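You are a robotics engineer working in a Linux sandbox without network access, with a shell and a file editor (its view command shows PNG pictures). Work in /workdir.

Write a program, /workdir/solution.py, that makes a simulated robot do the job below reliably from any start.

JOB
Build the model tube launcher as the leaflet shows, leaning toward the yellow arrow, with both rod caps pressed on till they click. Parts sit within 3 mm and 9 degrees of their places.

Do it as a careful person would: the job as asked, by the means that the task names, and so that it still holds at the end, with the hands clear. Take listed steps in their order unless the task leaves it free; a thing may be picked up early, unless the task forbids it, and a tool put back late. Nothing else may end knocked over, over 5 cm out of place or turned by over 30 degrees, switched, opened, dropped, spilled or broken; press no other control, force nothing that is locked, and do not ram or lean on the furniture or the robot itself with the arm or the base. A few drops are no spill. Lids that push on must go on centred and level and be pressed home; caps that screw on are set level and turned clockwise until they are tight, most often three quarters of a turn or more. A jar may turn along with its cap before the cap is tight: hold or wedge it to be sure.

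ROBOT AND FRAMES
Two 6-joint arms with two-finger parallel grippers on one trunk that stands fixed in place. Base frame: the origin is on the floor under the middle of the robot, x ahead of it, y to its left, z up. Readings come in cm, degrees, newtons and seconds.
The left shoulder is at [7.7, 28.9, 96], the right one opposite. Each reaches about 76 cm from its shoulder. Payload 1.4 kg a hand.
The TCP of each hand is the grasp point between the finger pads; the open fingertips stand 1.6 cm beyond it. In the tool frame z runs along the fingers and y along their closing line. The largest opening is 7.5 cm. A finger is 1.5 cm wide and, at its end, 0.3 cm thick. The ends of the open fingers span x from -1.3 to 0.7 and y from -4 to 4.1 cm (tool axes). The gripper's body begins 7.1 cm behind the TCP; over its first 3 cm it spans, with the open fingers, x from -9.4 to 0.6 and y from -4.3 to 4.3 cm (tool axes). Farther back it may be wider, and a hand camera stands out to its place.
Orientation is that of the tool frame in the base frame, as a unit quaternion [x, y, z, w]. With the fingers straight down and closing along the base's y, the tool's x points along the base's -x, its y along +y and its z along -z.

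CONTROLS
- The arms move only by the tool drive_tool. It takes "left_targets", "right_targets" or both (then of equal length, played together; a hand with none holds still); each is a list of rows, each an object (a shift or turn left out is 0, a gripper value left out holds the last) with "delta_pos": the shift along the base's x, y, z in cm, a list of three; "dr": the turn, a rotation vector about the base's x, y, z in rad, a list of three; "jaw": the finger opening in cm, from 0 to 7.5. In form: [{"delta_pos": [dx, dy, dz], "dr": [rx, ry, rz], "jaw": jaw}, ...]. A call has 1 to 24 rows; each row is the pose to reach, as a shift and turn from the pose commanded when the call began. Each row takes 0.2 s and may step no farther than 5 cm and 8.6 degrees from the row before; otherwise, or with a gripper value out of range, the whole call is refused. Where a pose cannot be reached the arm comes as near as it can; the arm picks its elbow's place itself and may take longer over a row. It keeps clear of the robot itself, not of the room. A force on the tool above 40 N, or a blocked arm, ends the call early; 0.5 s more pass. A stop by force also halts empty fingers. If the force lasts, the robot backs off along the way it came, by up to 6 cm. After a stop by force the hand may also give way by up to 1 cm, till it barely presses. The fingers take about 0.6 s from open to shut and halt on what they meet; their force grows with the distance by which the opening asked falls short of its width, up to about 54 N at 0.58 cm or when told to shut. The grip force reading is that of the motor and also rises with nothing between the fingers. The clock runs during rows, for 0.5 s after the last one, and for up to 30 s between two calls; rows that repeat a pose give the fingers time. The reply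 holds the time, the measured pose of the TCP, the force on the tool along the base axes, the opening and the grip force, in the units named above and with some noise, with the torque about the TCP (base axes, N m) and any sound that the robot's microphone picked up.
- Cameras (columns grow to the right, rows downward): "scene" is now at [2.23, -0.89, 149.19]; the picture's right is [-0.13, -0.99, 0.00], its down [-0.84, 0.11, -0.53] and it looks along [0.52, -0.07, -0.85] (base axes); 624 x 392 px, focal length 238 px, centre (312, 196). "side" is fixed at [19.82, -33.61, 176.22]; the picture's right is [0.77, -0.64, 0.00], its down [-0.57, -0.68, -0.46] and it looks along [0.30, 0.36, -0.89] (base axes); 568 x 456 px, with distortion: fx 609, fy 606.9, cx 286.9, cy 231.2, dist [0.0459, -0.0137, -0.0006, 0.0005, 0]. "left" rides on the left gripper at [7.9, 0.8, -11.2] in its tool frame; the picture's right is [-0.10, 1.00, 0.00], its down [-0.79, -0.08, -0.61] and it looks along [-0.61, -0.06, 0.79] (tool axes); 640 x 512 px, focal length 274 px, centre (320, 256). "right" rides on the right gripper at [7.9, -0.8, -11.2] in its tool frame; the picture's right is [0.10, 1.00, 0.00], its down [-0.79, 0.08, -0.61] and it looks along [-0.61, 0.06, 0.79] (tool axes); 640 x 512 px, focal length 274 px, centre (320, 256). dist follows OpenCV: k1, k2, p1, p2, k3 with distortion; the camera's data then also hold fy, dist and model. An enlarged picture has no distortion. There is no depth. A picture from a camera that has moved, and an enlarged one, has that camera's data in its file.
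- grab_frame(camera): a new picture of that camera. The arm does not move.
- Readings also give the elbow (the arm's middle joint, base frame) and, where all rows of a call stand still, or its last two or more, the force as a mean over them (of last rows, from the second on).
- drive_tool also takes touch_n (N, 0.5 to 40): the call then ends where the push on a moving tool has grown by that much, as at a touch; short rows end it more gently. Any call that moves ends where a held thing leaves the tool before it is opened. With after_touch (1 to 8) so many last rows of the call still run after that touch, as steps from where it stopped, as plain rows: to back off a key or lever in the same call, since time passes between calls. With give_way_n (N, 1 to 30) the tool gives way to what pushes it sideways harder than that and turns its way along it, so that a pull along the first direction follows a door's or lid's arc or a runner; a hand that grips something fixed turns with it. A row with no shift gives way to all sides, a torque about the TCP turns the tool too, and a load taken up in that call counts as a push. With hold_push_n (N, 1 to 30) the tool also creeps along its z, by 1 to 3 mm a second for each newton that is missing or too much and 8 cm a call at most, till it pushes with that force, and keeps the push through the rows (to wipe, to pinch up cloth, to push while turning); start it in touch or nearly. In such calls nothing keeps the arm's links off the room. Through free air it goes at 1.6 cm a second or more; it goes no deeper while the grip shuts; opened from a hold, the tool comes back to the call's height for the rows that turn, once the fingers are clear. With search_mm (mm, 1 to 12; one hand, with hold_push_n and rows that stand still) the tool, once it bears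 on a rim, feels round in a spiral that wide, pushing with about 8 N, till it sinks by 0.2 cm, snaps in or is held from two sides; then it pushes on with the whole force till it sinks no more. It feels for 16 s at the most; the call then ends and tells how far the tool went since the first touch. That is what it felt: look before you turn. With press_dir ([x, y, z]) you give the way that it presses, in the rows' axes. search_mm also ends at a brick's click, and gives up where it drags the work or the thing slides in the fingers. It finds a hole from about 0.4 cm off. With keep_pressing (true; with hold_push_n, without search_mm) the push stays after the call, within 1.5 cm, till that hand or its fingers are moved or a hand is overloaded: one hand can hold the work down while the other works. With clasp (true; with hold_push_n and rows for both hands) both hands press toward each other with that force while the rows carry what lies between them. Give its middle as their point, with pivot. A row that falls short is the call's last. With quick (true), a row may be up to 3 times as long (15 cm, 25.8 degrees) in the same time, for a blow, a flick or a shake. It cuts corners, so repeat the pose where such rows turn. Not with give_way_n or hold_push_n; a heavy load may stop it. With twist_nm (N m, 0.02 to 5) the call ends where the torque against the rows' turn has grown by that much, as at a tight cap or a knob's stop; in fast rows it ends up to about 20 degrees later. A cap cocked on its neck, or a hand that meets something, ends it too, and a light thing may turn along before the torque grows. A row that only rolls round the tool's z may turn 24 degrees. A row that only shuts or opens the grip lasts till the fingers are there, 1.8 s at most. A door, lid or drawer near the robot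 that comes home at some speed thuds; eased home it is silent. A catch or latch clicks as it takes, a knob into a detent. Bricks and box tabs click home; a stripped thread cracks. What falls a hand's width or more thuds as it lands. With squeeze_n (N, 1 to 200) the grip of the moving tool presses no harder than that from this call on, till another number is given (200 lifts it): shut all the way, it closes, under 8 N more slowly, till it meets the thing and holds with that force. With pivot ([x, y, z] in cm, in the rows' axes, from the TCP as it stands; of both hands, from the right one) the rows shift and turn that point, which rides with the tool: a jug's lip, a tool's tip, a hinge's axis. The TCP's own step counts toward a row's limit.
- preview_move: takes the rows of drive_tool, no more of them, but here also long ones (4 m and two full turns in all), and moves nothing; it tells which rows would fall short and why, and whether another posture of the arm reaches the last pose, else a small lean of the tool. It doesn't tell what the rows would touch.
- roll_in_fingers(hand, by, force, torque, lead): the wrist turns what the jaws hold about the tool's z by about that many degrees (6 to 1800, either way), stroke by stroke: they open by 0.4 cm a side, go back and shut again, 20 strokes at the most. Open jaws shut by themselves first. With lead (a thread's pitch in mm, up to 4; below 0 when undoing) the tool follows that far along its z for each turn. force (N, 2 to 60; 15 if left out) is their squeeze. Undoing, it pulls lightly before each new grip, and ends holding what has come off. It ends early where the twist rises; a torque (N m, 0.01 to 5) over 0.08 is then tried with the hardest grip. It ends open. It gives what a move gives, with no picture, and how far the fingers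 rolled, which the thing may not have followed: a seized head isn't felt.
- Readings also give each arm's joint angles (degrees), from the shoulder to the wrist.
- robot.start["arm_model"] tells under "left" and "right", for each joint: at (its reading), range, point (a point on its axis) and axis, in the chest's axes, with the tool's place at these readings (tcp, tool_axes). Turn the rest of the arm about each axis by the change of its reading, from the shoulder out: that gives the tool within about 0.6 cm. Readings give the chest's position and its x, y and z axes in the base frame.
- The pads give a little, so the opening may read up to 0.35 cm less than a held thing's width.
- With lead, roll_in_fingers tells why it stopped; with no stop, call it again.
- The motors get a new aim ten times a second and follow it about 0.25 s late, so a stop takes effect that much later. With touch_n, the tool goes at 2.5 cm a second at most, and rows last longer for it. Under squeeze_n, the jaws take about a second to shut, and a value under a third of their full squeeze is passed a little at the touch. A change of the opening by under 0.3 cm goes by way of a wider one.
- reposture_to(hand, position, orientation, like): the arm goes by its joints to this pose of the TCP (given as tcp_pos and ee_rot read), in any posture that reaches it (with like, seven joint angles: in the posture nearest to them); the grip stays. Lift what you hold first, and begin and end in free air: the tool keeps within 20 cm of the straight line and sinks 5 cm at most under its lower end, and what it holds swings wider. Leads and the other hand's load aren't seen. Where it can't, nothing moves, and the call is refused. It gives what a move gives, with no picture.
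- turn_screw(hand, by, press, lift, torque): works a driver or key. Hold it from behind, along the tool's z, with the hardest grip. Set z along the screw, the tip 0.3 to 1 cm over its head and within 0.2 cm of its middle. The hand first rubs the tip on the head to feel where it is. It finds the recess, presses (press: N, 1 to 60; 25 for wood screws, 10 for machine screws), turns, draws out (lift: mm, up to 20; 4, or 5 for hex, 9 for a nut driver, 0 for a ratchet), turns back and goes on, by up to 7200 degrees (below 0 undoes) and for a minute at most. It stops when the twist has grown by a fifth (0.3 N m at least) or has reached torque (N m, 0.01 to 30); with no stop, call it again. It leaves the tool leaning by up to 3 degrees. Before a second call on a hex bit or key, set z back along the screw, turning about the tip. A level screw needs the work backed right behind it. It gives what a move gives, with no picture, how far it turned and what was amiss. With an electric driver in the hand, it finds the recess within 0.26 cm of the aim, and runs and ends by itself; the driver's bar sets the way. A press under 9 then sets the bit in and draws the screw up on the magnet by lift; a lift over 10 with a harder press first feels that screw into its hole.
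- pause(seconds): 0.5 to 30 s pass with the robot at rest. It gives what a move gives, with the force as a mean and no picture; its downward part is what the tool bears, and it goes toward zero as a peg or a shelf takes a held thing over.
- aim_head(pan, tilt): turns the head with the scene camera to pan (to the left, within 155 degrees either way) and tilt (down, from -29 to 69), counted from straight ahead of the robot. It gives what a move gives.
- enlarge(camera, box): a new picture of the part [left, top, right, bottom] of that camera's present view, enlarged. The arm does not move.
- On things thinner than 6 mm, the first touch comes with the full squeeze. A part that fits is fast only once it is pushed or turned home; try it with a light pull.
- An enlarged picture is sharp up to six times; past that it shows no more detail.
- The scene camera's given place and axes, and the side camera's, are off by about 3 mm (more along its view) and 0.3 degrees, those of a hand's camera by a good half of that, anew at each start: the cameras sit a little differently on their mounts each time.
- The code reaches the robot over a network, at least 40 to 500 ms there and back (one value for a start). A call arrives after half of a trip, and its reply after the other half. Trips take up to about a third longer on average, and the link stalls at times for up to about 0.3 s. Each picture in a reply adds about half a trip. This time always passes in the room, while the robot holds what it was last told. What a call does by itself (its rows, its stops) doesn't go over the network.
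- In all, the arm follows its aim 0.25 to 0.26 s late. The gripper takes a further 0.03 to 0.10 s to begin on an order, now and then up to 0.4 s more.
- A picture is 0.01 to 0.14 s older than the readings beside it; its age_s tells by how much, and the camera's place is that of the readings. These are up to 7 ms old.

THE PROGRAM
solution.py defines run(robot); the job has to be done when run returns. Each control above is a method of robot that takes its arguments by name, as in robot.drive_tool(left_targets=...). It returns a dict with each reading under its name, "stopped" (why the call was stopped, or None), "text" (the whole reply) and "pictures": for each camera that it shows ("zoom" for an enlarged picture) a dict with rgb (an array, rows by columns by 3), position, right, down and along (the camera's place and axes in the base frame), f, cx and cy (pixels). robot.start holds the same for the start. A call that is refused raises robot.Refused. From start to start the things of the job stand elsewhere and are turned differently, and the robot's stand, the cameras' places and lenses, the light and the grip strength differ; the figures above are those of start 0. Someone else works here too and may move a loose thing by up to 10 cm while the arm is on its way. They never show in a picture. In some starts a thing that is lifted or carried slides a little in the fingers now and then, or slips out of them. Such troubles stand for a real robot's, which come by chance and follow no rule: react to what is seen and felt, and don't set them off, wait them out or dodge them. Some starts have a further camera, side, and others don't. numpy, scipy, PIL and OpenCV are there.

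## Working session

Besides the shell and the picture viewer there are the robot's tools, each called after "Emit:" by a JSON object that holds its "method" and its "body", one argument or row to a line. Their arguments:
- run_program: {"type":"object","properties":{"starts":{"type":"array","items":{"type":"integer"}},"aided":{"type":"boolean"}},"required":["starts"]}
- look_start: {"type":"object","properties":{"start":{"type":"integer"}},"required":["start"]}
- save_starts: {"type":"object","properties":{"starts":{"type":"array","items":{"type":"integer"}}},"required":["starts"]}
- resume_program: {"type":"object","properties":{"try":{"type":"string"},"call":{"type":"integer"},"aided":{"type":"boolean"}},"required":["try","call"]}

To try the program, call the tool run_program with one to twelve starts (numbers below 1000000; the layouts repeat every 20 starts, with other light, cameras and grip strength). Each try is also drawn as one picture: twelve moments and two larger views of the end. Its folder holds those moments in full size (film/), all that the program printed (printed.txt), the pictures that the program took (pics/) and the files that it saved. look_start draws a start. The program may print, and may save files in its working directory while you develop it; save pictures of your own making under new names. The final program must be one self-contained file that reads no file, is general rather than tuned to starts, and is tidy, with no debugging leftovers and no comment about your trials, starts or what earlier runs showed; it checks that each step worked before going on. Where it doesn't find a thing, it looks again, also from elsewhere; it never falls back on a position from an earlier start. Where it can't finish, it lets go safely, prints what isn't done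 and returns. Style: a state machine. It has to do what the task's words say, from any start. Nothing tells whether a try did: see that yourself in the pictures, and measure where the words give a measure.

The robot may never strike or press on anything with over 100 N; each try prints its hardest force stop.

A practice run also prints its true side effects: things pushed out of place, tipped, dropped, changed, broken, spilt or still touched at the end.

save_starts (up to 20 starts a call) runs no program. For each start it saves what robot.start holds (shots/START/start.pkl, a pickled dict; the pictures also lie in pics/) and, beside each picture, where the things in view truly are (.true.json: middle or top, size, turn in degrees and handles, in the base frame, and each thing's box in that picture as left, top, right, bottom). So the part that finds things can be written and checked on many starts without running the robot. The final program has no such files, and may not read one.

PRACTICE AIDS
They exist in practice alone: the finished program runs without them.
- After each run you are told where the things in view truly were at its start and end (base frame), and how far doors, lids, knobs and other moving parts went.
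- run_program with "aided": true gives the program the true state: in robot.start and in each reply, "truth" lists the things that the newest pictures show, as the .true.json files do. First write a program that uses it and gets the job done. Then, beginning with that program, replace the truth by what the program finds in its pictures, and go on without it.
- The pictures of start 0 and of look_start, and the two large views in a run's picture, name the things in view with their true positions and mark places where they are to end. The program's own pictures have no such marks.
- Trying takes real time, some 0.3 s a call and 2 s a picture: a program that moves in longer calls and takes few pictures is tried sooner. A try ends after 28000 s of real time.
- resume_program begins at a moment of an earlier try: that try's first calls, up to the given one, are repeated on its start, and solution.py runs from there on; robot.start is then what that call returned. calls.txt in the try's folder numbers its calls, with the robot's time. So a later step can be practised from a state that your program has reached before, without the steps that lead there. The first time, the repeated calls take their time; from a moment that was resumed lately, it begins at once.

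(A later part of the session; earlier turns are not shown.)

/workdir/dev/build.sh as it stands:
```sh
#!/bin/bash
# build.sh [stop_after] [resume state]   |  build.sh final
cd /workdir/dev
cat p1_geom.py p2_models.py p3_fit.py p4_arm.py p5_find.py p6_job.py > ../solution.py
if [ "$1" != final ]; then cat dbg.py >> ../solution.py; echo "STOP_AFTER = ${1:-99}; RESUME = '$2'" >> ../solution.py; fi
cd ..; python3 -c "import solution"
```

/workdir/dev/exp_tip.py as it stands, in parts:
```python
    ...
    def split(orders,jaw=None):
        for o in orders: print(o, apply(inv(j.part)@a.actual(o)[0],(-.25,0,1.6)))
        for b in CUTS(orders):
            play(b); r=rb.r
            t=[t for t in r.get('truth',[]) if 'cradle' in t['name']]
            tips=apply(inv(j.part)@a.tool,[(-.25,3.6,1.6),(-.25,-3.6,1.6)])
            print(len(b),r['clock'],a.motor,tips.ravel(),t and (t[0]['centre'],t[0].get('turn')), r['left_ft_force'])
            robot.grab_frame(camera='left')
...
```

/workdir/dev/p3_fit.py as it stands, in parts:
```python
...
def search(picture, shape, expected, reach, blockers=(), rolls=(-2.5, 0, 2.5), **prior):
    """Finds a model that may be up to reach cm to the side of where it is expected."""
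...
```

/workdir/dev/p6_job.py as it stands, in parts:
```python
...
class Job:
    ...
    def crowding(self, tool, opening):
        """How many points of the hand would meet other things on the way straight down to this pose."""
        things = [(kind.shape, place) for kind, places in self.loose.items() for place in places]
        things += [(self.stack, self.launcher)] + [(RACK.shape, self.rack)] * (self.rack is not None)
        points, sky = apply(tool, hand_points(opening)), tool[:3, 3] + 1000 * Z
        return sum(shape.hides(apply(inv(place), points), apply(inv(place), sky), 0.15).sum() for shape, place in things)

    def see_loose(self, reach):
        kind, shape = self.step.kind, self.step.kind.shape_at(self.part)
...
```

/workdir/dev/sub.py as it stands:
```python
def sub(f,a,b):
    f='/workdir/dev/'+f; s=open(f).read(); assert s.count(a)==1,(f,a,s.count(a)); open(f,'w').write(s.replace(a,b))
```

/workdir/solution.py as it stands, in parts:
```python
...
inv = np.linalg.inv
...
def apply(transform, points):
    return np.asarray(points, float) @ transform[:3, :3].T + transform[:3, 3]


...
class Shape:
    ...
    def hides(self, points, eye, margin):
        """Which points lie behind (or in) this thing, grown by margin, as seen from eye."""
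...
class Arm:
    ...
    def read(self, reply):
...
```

```bash
cd /workdir/dev; ./build.sh final; cd ..; python3 - <<'E'
import ast, re, collections
src=open('solution.py').read(); t=ast.parse(src)
uses=collections.Counter()
for n in ast.walk(t):
    if isinstance(n,ast.Name) and isinstance(n.ctx,ast.Load): uses[n.id]+=1
    if isinstance(n,ast.Attribute) and isinstance(n.ctx,ast.Load): uses[n.attr]+=1
for n in ast.walk(t):
    if isinstance(n,(ast.FunctionDef,ast.ClassDef)) and not uses[n.name] and not n.name.startswith('__'): print('unused def',n.name)
    if isinstance(n,ast.Name) and isinstance(n.ctx,ast.Store) and not uses[n.id] and n.id!='_': print('unused name',n.id,n.lineno)
    if isinstance(n,ast.Attribute) and isinstance(n.ctx,ast.Store) and not uses[n.attr]: print('unused attr',n.attr,n.lineno)
    if isinstance(n,ast.FunctionDef):
        loc={x.id for x in ast.walk(n) if isinstance(x,ast.Name) and isinstance(x.ctx,ast.Load)}
        for a in n.args.args:
            if a.arg not in loc and a.arg!='self': print('unused arg',n.name,a.arg)
        for x in ast.walk(n):
            if isinstance(x,ast.Name) and isinstance(x.ctx,ast.Store) and x.id not in loc and x.id!='_': print('unused local',n.name,x.id)
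print(len(src.split('\n')),'lines; longest',max(map(len,src.split('\n'))))
print([l for l in src.split('\n') if re.search(r'open\(|pickle|truth|sleep|start \d|trial|debug',l)])
E
sed -n 40,200p dev/p1_geom.py; cat dev/p3_fit.py; sed -n 75,190p dev/p5_find.py
```

```text
1559 lines; longest 121
[]


def spin(axis, degrees):
    return pose(turn(np.radians(degrees) * np.asarray(axis)))


def apply(transform, points):
    return np.asarray(points, float) @ transform[:3, :3].T + transform[:3, 3]


def unit(vector):
    vector = np.asarray(vector, float)
    return vector / np.maximum(norm(vector, axis=-1, keepdims=True), 1e-12)


def angle(a, b):
    return np.degrees(np.arccos(np.clip(unit(a) @ unit(b), -1, 1)))


def swing(a, b):
    """The least rotation that takes direction a to direction b."""
    return turn(unit(np.cross(a, b)) * np.radians(angle(a, b)))


def difference(goal, start):
    """The shift and the rotation vector, in the outer frame, that lead from start to goal."""
    return np.r_[goal[:3, 3] - start[:3, 3], turn_vector(goal[:3, :3] @ start[:3, :3].T)]


def heading(transform):
    return np.degrees(np.arctan2(transform[1, 0], transform[0, 0]))


# ---------------------------------------------------------------- solid models

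class Shape:
    """Points along a thing's edges, and the convex solids that it is made of."""

    def __init__(self):
        self.point = np.zeros((0, 3))
        self.tangent = np.zeros((0, 3))
        self.faces = np.zeros((0, 2, 3))
        self.cones = []
        self.solids = []

    def _edge(self, point, tangent, first, second):
        point, tangent, first, second = np.broadcast_arrays(point, tangent, first, second)
        self.point = np.vstack([self.point, point])
        self.tangent = np.vstack([self.tangent, unit(tangent)])
        self.faces = np.vstack([self.faces, np.stack([first, second], 1)])

    def line(self, a, b, first, second, pitch=0.25):
        a, b = np.asarray(a, float), np.asarray(b, float)
        count = max(2, int(round(norm(b - a) / pitch)))
        along = (np.arange(count)[:, None] + 0.75) / (count + 0.5)
        self._edge(a + along * (b - a), b - a, first, second)
        return self

    def solid(self, corners):
        corners = np.asarray(corners, float)
        planes = np.unique(ConvexHull(corners).equations.round(5), axis=0)
        middle = corners.mean(0)
        self.solids.append((planes, middle, norm(corners - middle, axis=1).max()))
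        return self

    def block(self, lower, upper, pitch=0.25):
        """A convex block between two outlines of equally many corners."""
        lower, upper = np.asarray(lower, float), np.asarray(upper, float)
        middle = (lower.mean(0) + upper.mean(0)) / 2

        def outward(a, b, c):
            normal = unit(np.cross(b - a, c - a))
            return normal * np.sign(normal @ (a - middle))

        count = len(lower)
        sides = [outward(lower[i], lower[(i + 1) % count], upper[i]) for i in range(count)]
        for i, side in enumerate(sides):
            j = (i + 1) % count
            self.line(lower[i], lower[j], side, outward(*lower[:3]), pitch)
            self.line(upper[i], upper[j], side, outward(*upper[:3]), pitch)
            self.line(lower[i], upper[i], side, sides[i - 1], pitch)
        return self.solid(np.vstack([lower, upper]))

    def circle(self, x, y, z, radius, first=(0, 1), second=(0, 1), count=24):
        """A rim about z; the normals of the faces that meet in it are (radial, axial)."""
        radial = ring(1.0, 0.0, count)
        self._edge(radial * radius + (x, y, z), np.cross(Z, radial),
                   first[0] * radial + first[1] * Z, second[0] * radial + second[1] * Z)
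        return self

    def lathe(self, profile, rims, y=0.0, count=24):
        """A convex round body from (radius, z) pairs; rims lists those that show as edges."""
        steps = np.diff(np.asarray(profile, float), axis=0)
        normals = [(0, -1)] + [unit((dz, -dr)) for dr, dz in steps] + [(0, 1)]
        for i in rims:
            self.circle(0, y, profile[i][1], profile[i][0], normals[i], normals[i + 1], count)
        for (r0, z0), (r1, z1) in zip(profile, profile[1:]):
            self.cones.append((np.array([0, y, z0]), np.array([0, y, z1]), r0, r1))
        return self.solid(np.vstack([ring(r, z, 12) + y * Y for r, z in profile]))

    def add(self, other, place=np.eye(4)):
        rotation = place[:3, :3]
        self._edge(apply(place, other.point), other.tangent @ rotation.T,
                   other.faces[:, 0] @ rotation.T, other.faces[:, 1] @ rotation.T)
        self.cones += [(apply(place, a), apply(place, b), r0, r1) for a, b, r0, r1 in other.cones]
        self.solids += [(planes @ inv(place), apply(place, middle), radius)
                        for planes, middle, radius in other.solids]
        return self

    def outline(self, eye):
        """Points and tangents of the edges and outlines that show from eye."""
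        sight = unit(eye - self.point)
        facing = np.einsum('nkc,nc->nk', self.faces, sight)
        sliver = (facing.min(1) > 0) & (facing.min(1) < 0.06)
        shown = (facing.max(1) > 0.06) & ~sliver
        points, tangents = [self.point[shown]], [self.tangent[shown]]
        for a, b, r0, r1 in self.cones:
            length = norm(b - a)
            axis = (b - a) / length
            height = (eye - a) @ axis
            across = eye - a - height * axis
            cosine = (r0 + (r1 - r0) * height / length) / max(norm(across), 1e-6)
            if abs(cosine) >= 0.98:
                continue
            count = max(2, int(round(length / 0.18)))
            along = (np.arange(count)[:, None] + 0.5) / count
            for side in (-1, 1):
                radial = cosine * unit(across) + side * np.sqrt(1 - cosine ** 2) * np.cross(axis, unit(across))
                start, end = a + r0 * radial, b + r1 * radial
                points.append(start + along * (end - start))
                tangents.append(np.tile(unit(end - start), (count, 1)))
        points, tangents = np.vstack(points), np.vstack(tangents)
        free = ~self.hides(points, eye, -0.03)
        return points[free], tangents[free]

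    def hides(self, points, eye, margin):
        """Which points lie behind (or in) this thing, grown by margin, as seen from eye."""
        hidden = np.zeros(len(points), bool)
        rays = eye - points
        sight = unit(rays)
        for planes, middle, radius in self.solids:
            near = np.flatnonzero(norm(np.cross(middle - points, sight), axis=1) < radius + abs(margin))
            depth = points[near] @ planes[:, :3].T + planes[:, 3] - margin
            rate = rays[near] @ planes[:, :3].T
            rate[np.abs(rate) < 1e-9] = 1e-9
            reach = -depth / rate
            enter = np.where(rate < 0, reach, 0).max(1, initial=0)
            leave = np.where(rate > 0, reach, 1).min(1, initial=1)
            hidden[near[enter < leave]] = True
        return hidden


def ring(radius, z, count):
    angles = (np.arange(count) + 0.5) * 2 * np.pi / count
    return np.column_stack([radius * np.cos(angles), radius * np.sin(angles), np.full(count, z)])


def square(half_x, half_y, z):
    return [(-half_x, -half_y, z), (half_x, -half_y, z), (half_x, half_y, z), (-half_x, half_y, z)]


# ---------------------------------------------------------------- fitting models to pictures

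GLARE = 0.55  # px by which a blurred edge seems to lie toward its dark side


class Picture:
    """A picture with its camera. Poses called 'seen' are in this camera's frame."""

    def __init__(self, data):
        self.rgb = np.asarray(data['rgb'], np.float32)
        self.f = float(data['f'])
        self.centre = np.array([data['cx'], data['cy']], float) - 0.5
        axes = np.column_stack([data['right'], data['down'], data['along']])
        self.camera = pose(Rotation.from_matrix(axes).as_matrix(), data['position'])
        self.size = np.array(self.rgb.shape[1::-1])
        self.smooth = cv2.GaussianBlur(self.rgb, (0, 0), 0.8)
        self.blockers, self.maps = [], {}

    def pixels(self, points):
        points = np.asarray(points, float)
        return points[..., :2] / np.maximum(points[..., 2:], 0.5) * self.f + self.centre

    def rays(self, pixels):
        flat = (np.asarray(pixels, float) - self.centre) / self.f
        return np.concatenate([flat, np.ones_like(flat[..., :1])], -1)

    def inside(self, pixels, border=3):
        return np.all((pixels >= border) & (pixels < self.size - border), -1)

    def box(self, points, margin):
        """The part of this picture to enlarge so that these points show with margin cm round them."""
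        pixels = self.pixels(points)
        border = margin * self.f / max(np.median(points[:, 2]), 5)
        low, high = np.maximum(pixels.min(0) - border, 0), np.minimum(pixels.max(0) + border, self.size)
        size = self.size * np.clip(((high - low) / self.size).max(), 1 / 6, 1)
        corner = np.clip((low + high - size) / 2, 0, self.size - size)
        return np.r_[corner, corner + size].tolist()

    def colours(self, pixels):
        pixels = np.asarray(pixels, np.float32)
        grid = pixels.reshape(len(pixels), -1, 2)
        out = cv2.remap(self.smooth, grid, None, cv2.INTER_LINEAR, borderMode=cv2.BORDER_REPLICATE)
        return out.reshape(pixels.shape[:-1] + (3,))

    def edges(self, shape, seen, blockers=()):
        """The model's edge points that show: in the camera's frame, in pixels, and their normals."""
        points, tangents = shape.outline(inv(seen)[:3, 3])
        points, tangents = apply(seen, points), tangents @ seen[:3, :3].T
        pixels = self.pixels(points)
        along = self.pixels(points + 0.01 * tangents) - pixels
        keep = self.inside(pixels) & (points[:, 2] > 2) & (norm(along, axis=1) * points[:, 2] > 0.002 * self.f)
        for other, place, margin in blockers:
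            back = inv(place)
            keep[keep] = ~other.hides(apply(back, points[keep]), back[:3, 3], margin)
        along = unit(along[keep])
        return points[keep], pixels[keep], np.column_stack([along[:, 1], -along[:, 0]])

    def edge_offsets(self, pixels, normals, reach):
        """How far along its normal each point is from the likeliest edge, and that edge's contrast."""
        steps = np.arange(-int(reach) - 3, int(reach) + 4)
        along = normals[:, ::-1] * (-1, 1)
        line = pixels[:, None] + steps[:, None] * normals[:, None]
        profile = sum(self.colours(line + k * along[:, None]) for k in (-1.5, 0, 1.5)) / 3
        level = norm(profile, axis=2)
        slope = norm(profile[:, 2:] - profile[:, :-2], axis=2)
        contrast = slope / (level[:, 1:-1] + 60)
        left, middle, right = slope[:, :-2], slope[:, 1:-1], slope[:, 2:]
        peak = (middle > left) & (middle >= right) & (contrast[:, 1:-1] > 0.02)
        place = steps[2:-2] + 0.5 * (left - right) / np.minimum(left - 2 * middle + right, -1e-6)
        place += GLARE * (level[:, 4:] - level[:, :-4]) / (level[:, 4:] + level[:, :-4] + 10)
        merit = peak * np.sqrt(np.minimum(contrast[:, 1:-1], 0.25)) * np.exp(-(steps[2:-2] / (reach + 0.5)) ** 2)
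        rows, best = np.arange(len(pixels)), merit.argmax(1)
        found = merit[rows, best] > 0
        return np.where(found, place[rows, best], 99.0), found * contrast[rows, best + 1]

    def edge_maps(self, scale):
        """For eight directions, how much a shrunken picture shows an edge across that direction."""
        if scale not in self.maps:
            small = cv2.resize(self.smooth, None, fx=1 / scale, fy=1 / scale, interpolation=cv2.INTER_AREA)
            level = norm(small, axis=2) + 60
            gx, gy = (cv2.Sobel(small, cv2.CV_32F, *d) / 4 for d in ((1, 0), (0, 1)))
            whole = np.sqrt((gx ** 2 + gy ** 2).sum(2)) + 1e-3
            strength = np.clip((whole / level - 0.02) / 0.08, 0, 1)
            layers = []
            for a in np.arange(8) * np.pi / 8:
                share = norm(gx * float(np.cos(a)) + gy * float(np.sin(a)), axis=2) / whole
                layer = cv2.dilate(strength * share ** 10, np.ones((2, 2)))
                layer = cv2.GaussianBlur(layer, (0, 0), 0.9)
                layers.append(layer - 0.7 * cv2.blur(layer, (15, 15)))
            self.maps[scale] = layers
        return self.maps[scale]


class Fit:
    """A fitted pose: share of the model's edge points that lie on edges, and how many those are."""

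    def __init__(self, picture, seen, share=0.0, count=0):
        self.seen, self.place, self.share, self.count = seen, picture.camera @ seen, share, count

    @property
    def merit(self):
        return self.share * self.count


def refine(picture, shape, seen, blockers=(), expected=None, pivot=(0, 0, 0),
           sigma=(4, 4, 4, 1, 1, 1), reaches=(8, 6, 4, 3, 2, 2)):
    """Moves a model onto the edges near it.

    It is drawn toward the expected pose; sigma tells how far that may be off, in degrees about
    and cm along the model's axes through pivot.
    """
    expected = seen if expected is None else expected
    frame = expected @ shift(*pivot)
    back = inv(frame)
    stiffness = np.diag(1 / np.r_[np.radians(sigma[:3]), sigma[3:]] ** 2)
    for reach in reaches:
        points, pixels, normals = picture.edges(shape, seen, blockers)
        if len(points) < 8:
            return Fit(picture, seen)
        offsets, contrast = picture.edge_offsets(pixels, normals, reach)
        pull = np.column_stack([normals, -(normals * points[:, :2]).sum(1) / points[:, 2]])
        pull = (pull * picture.f / points[:, 2:]) @ frame[:3, :3]
        rates = np.hstack([np.cross(apply(back, points), pull), pull])
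        off = back @ seen @ inv(expected) @ frame
        off = np.r_[turn_vector(off), off[:3, 3]]
        step = np.zeros(6)
        for width in np.array([1.0, 0.6, 0.4, 0.3]) * reach:
            weight = 0.5 * np.minimum(contrast / 0.08, 1) / (1 + ((offsets - rates @ step) / width) ** 2) ** 2
            normal = rates.T @ (rates * weight[:, None]) + stiffness
            step = np.linalg.solve(normal, rates.T @ (weight * offsets) - stiffness @ off)
        seen = frame @ pose(turn(step[:3]), step[3:]) @ back @ seen
    on_edge = np.abs(offsets - rates @ step) < 0.9
    return Fit(picture, seen, on_edge.mean(), int(on_edge.sum()))


def match(picture, shape, guesses, reach, blockers=(), keep=3):
    """Slides each guessed pose over the picture by up to reach cm; gives the best few poses."""
    found = []
    for seen in guesses:
        points, pixels, normals = picture.edges(shape, seen, blockers)
        if len(points) < 8:
            continue
        middle = points.mean(0)
        scale = int(np.clip(round(np.sqrt(pixels.var(0).sum()) / 35), 1, 4))
        layers = picture.edge_maps(scale)
        span = max(2, int(reach * picture.f / middle[2] / scale))
        height, width = layers[0].shape
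        every = max(1, len(points) // 160)
        cells = ((pixels[::every] + 0.5) / scale).round().astype(int)
        ways = (np.arctan2(normals[::every, 1], normals[::every, 0]) * 8 / np.pi).round().astype(int) % 8
        score = np.zeros((2 * span + 1, 2 * span + 1), np.float32)
        for (u, v), way in zip(cells - span, ways):
            patch = layers[way][max(v, 0):min(v + 2 * span + 1, height), max(u, 0):min(u + 2 * span + 1, width)]
            top, left = max(-v, 0), max(-u, 0)
            score[top:top + patch.shape[0], left:left + patch.shape[1]] += patch
        for _ in range(2):
            v, u = np.unravel_index(score.argmax(), score.shape)
            target = picture.rays(picture.pixels(middle) + scale * (np.array([u, v]) - span))
            found.append((score[v, u] / len(cells), pose(swing(middle, target)) @ seen))
            score[max(v - 4, 0):v + 5, max(u - 4, 0):u + 5] = -np.inf
    found.sort(key=lambda item: -item[0])
    return [seen for _, seen in found[:keep]]


def search(picture, shape, expected, reach, blockers=(), rolls=(-2.5, 0, 2.5), **prior):
    """Finds a model that may be up to reach cm to the side of where it is expected."""
    starts = [expected]
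    points = picture.edges(shape, expected, blockers)[0]
    if reach and len(points) >= 8:
        middle = points.mean(0)
        guesses = [shift(*(middle * depth)) @ spin(unit(middle), roll) @ expected
                   for roll in rolls for depth in (-0.04, 0, 0.04)]
        starts += match(picture, shape, guesses, reach, blockers)
    return max((refine(picture, shape, seen, blockers, expected, **prior) for seen in starts),
               key=lambda fit: fit.merit)


def locate(picture, shape, places, reach=0.0, blockers=(), **options):
    """The best fit near any of these places. They and the blockers (shape, place, margin) are in the base frame."""
    back = inv(picture.camera)
    blockers = picture.blockers + [(other, back @ place, margin) for other, place, margin in blockers]
    return max((search(picture, shape, back @ place, reach, blockers, **options) for place in places),
               key=lambda fit: fit.merit)


            'wood': (r > 1.3 * b) & (r > g) & (g > 1.1 * b),
            'black': (level < 0.4) & (r < 1.8 * b + 10) & (g < 1.6 * r + 5),
            'white': neutral & (level > 0.92),
            'grey': neutral & (level > 0.35) & (level < 0.92)}[colour]


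def shows(picture, points, colour):
    """The share of these points (camera's frame) that have the named colour."""
    pixels = picture.pixels(points)
    return (painted(picture, picture.colours(pixels), colour) & picture.inside(pixels)).mean()


def looks_like(picture, kind, seen):
    """Whether a part so seen is wholly in view and has its colour; a thin one's must end at both its sides."""
    marks = apply(seen, kind.marks)
    side = kind.width * unit(np.cross(seen[:3, 2], marks[0]))
    return (picture.inside(picture.pixels(apply(seen, kind.shape.point))).mean() > 0.95
            and shows(picture, marks, kind.colour) > 0.6
            and all(shows(picture, marks + way * side, kind.colour) < 0.7 for way in (-1, 1) if kind.round))


def swung(held, degrees):
    """A part's pose in the tool's frame after it has swung between the finger pads."""
    return PINCH @ spin(Y, degrees) @ inv(PINCH) @ held


def nose_slide(picture, seen):
    """How far a tube has slid along its axis, told by the dark outline of its nose."""
    slides = np.arange(-1.5, 1.0, 0.03)
    side = unit(np.cross(Z, inv(seen)[:3, 3]))
    levels = []
    for grow in (-0.05, 0.05):
        flank = np.linspace((0.52, 9.86), (0.2, 10.26), 6) + grow * np.array([0.79, 0.61])
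        points = np.array([r * way * side + z * Z for r, z in flank for way in (-1, 1)])
        levels.append(norm(picture.colours(picture.pixels(apply(seen, points + slides[:, None, None] * Z))), axis=2))
    contrast = (levels[1] - levels[0]) / (levels[1] + levels[0] + 60)
    score = np.sqrt(contrast.clip(0, 0.4)).mean(1)
    return slides[score.argmax()] if score.max() > 0.3 else 0.0


def tail_swing(picture, kind, held, eye):
    """How far a held tube has swung between the pads, told by where its colour ends at the tail."""
    swings = np.arange(-14, 14.1, 0.2)
    near = unit((inv(held) @ eye)[:3, 3] * (1, 1, 0))
    tail = [0.46 * near + side * np.cross(Z, near) for side in np.linspace(-0.2, 0.2, 5)]
    r, g, b = picture.colours([picture.pixels(apply(inv(eye) @ swung(held, a), tail)) for a in swings]).mean(1).T
    tint = r - g if kind is RED_TUBE else b - r
    drop = np.convolve(tint, np.repeat([-0.25, 0, 0.25], [4, 1, 4]), 'valid')
    return swings[4 + drop.argmax()] if drop.max() > max(0.2 * np.median(tint[:10]), 5) else 0.0


def on_level(picture, pixel, level):
    """The point at this height that a pixel shows."""
    ray = picture.camera[:3, :3] @ picture.rays(pixel)
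    return picture.camera[:3, 3] + ray * (level - picture.camera[2, 3]) / min(ray[2], -0.05)


def likely_spots(picture, kind, level):
    """Points at this height where the picture has many edges and the kind's colour, in no larger a patch."""
    distance = norm(on_level(picture, picture.centre, level) - picture.camera[:3, 3])
    size = min(kind.size, 6) * picture.f / distance
    edges = np.max(picture.edge_maps(1), axis=0).clip(0)
    colour = painted(picture, picture.smooth, kind.colour).astype(np.float32)
    cue = cv2.GaussianBlur(colour, (0, 0), size / 3) ** 2 * cv2.GaussianBlur(edges, (0, 0), size / 2)
    if kind.round:
        cue *= 1 - cv2.GaussianBlur(colour, (0, 0), 1.5 * size)
    for _ in range(40 if kind.round else 12):
        v, u = np.unravel_index(cue.argmax(), cue.shape)
        if cue[v, u] < 0.003:
            return
        cv2.circle(cue, (int(u), int(v)), int(size) + 1, 0, -1)
        yield on_level(picture, (u, v), level)


def resting(picture, kind, rest, level_doubt=0.3, tilt_doubt=0.3, enough=0.65):
    """Where the picture shows parts of this kind, best first: at rest but for a level shift and turn."""
    back, shape, mark = inv(picture.camera), kind.shape_at(rest), kind.marks.mean(0)
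    middle, up = apply(rest, mark), np.abs(rest[2, :3])
    sigma = np.r_[tilt_doubt + 10 * up, level_doubt * up + 2 * (1 - up)]
    sigma[2] = 0.1 if kind.round else sigma[2]
    yaws = np.arange(0, 360 if lies(rest) else kind.symmetry or 1, 10)

    def guess(spot, yaw):
        return back @ shift(*spot) @ spin(Z, yaw) @ shift(*-middle) @ rest

    found = []
    for spot in likely_spots(picture, kind, middle[2]):
        guesses = [guess(spot, yaw) for yaw in yaws]
        for seen in match(picture, shape, guesses, 1.2 if kind.round else 4, keep=4):
            spot = on_level(picture, picture.pixels(apply(seen, mark)), middle[2])
            fit = refine(picture, shape, guess(spot, heading(picture.camera @ seen @ inv(rest))),
                         sigma=sigma, reaches=(5, 4, 3, 2, 2))
            if fit.share > enough and looks_like(picture, kind, fit.seen):
                found.append((fit.share, fit.place))
    return distinct(found, kind.size)


def distinct(found, distance):
    """Of (merit, place) pairs, the best at each spot, best first."""
    kept = []
    for merit, place in sorted(found, key=lambda item: -item[0]):
        if all(norm(place[:3, 3] - other[:3, 3]) > distance for _, other in kept):
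            kept.append((merit, place))
    return kept


def upright(place):
    return shift(*place[:3, 3]) @ spin(Z, heading(place))
```

```bash
cd /workdir/dev; awk 'length>120{print FILENAME": "FNR": "$0}' p[1-6]_*.py; python3 - <<'E'
from sub import sub
sub('p6_job.py', '''        return sum(shape.hides(apply(inv(place), points), apply(inv(place), sky), 0.15).sum() for shape, place in things)
''', '''        return sum(shape.hides(apply(inv(place), points), apply(inv(place), sky), 0.15).sum()
                   for shape, place in things)
''')
E
awk 'length>120{print FILENAME": "FNR": "$0}' p[1-6]_*.py; python3 mock.py 0 | grep Done; ./build.sh final; mkdir -p old/v39; cp p[1-6]_*.py dbg.py ../solution.py old/v39/; tail -5 ../solution.py; md5sum ../solution.py
```

```text
p6_job.py: 356:         return sum(shape.hides(apply(inv(place), points), apply(inv(place), sky), 0.15).sum() for shape, place in things)
Done. The cradle is 0.0 degrees off the arrow.
        return self.report


def run(robot):
    Job(robot).run()
7c9a1f49bef6dcb6856a67092916d19d  ../solution.py
```

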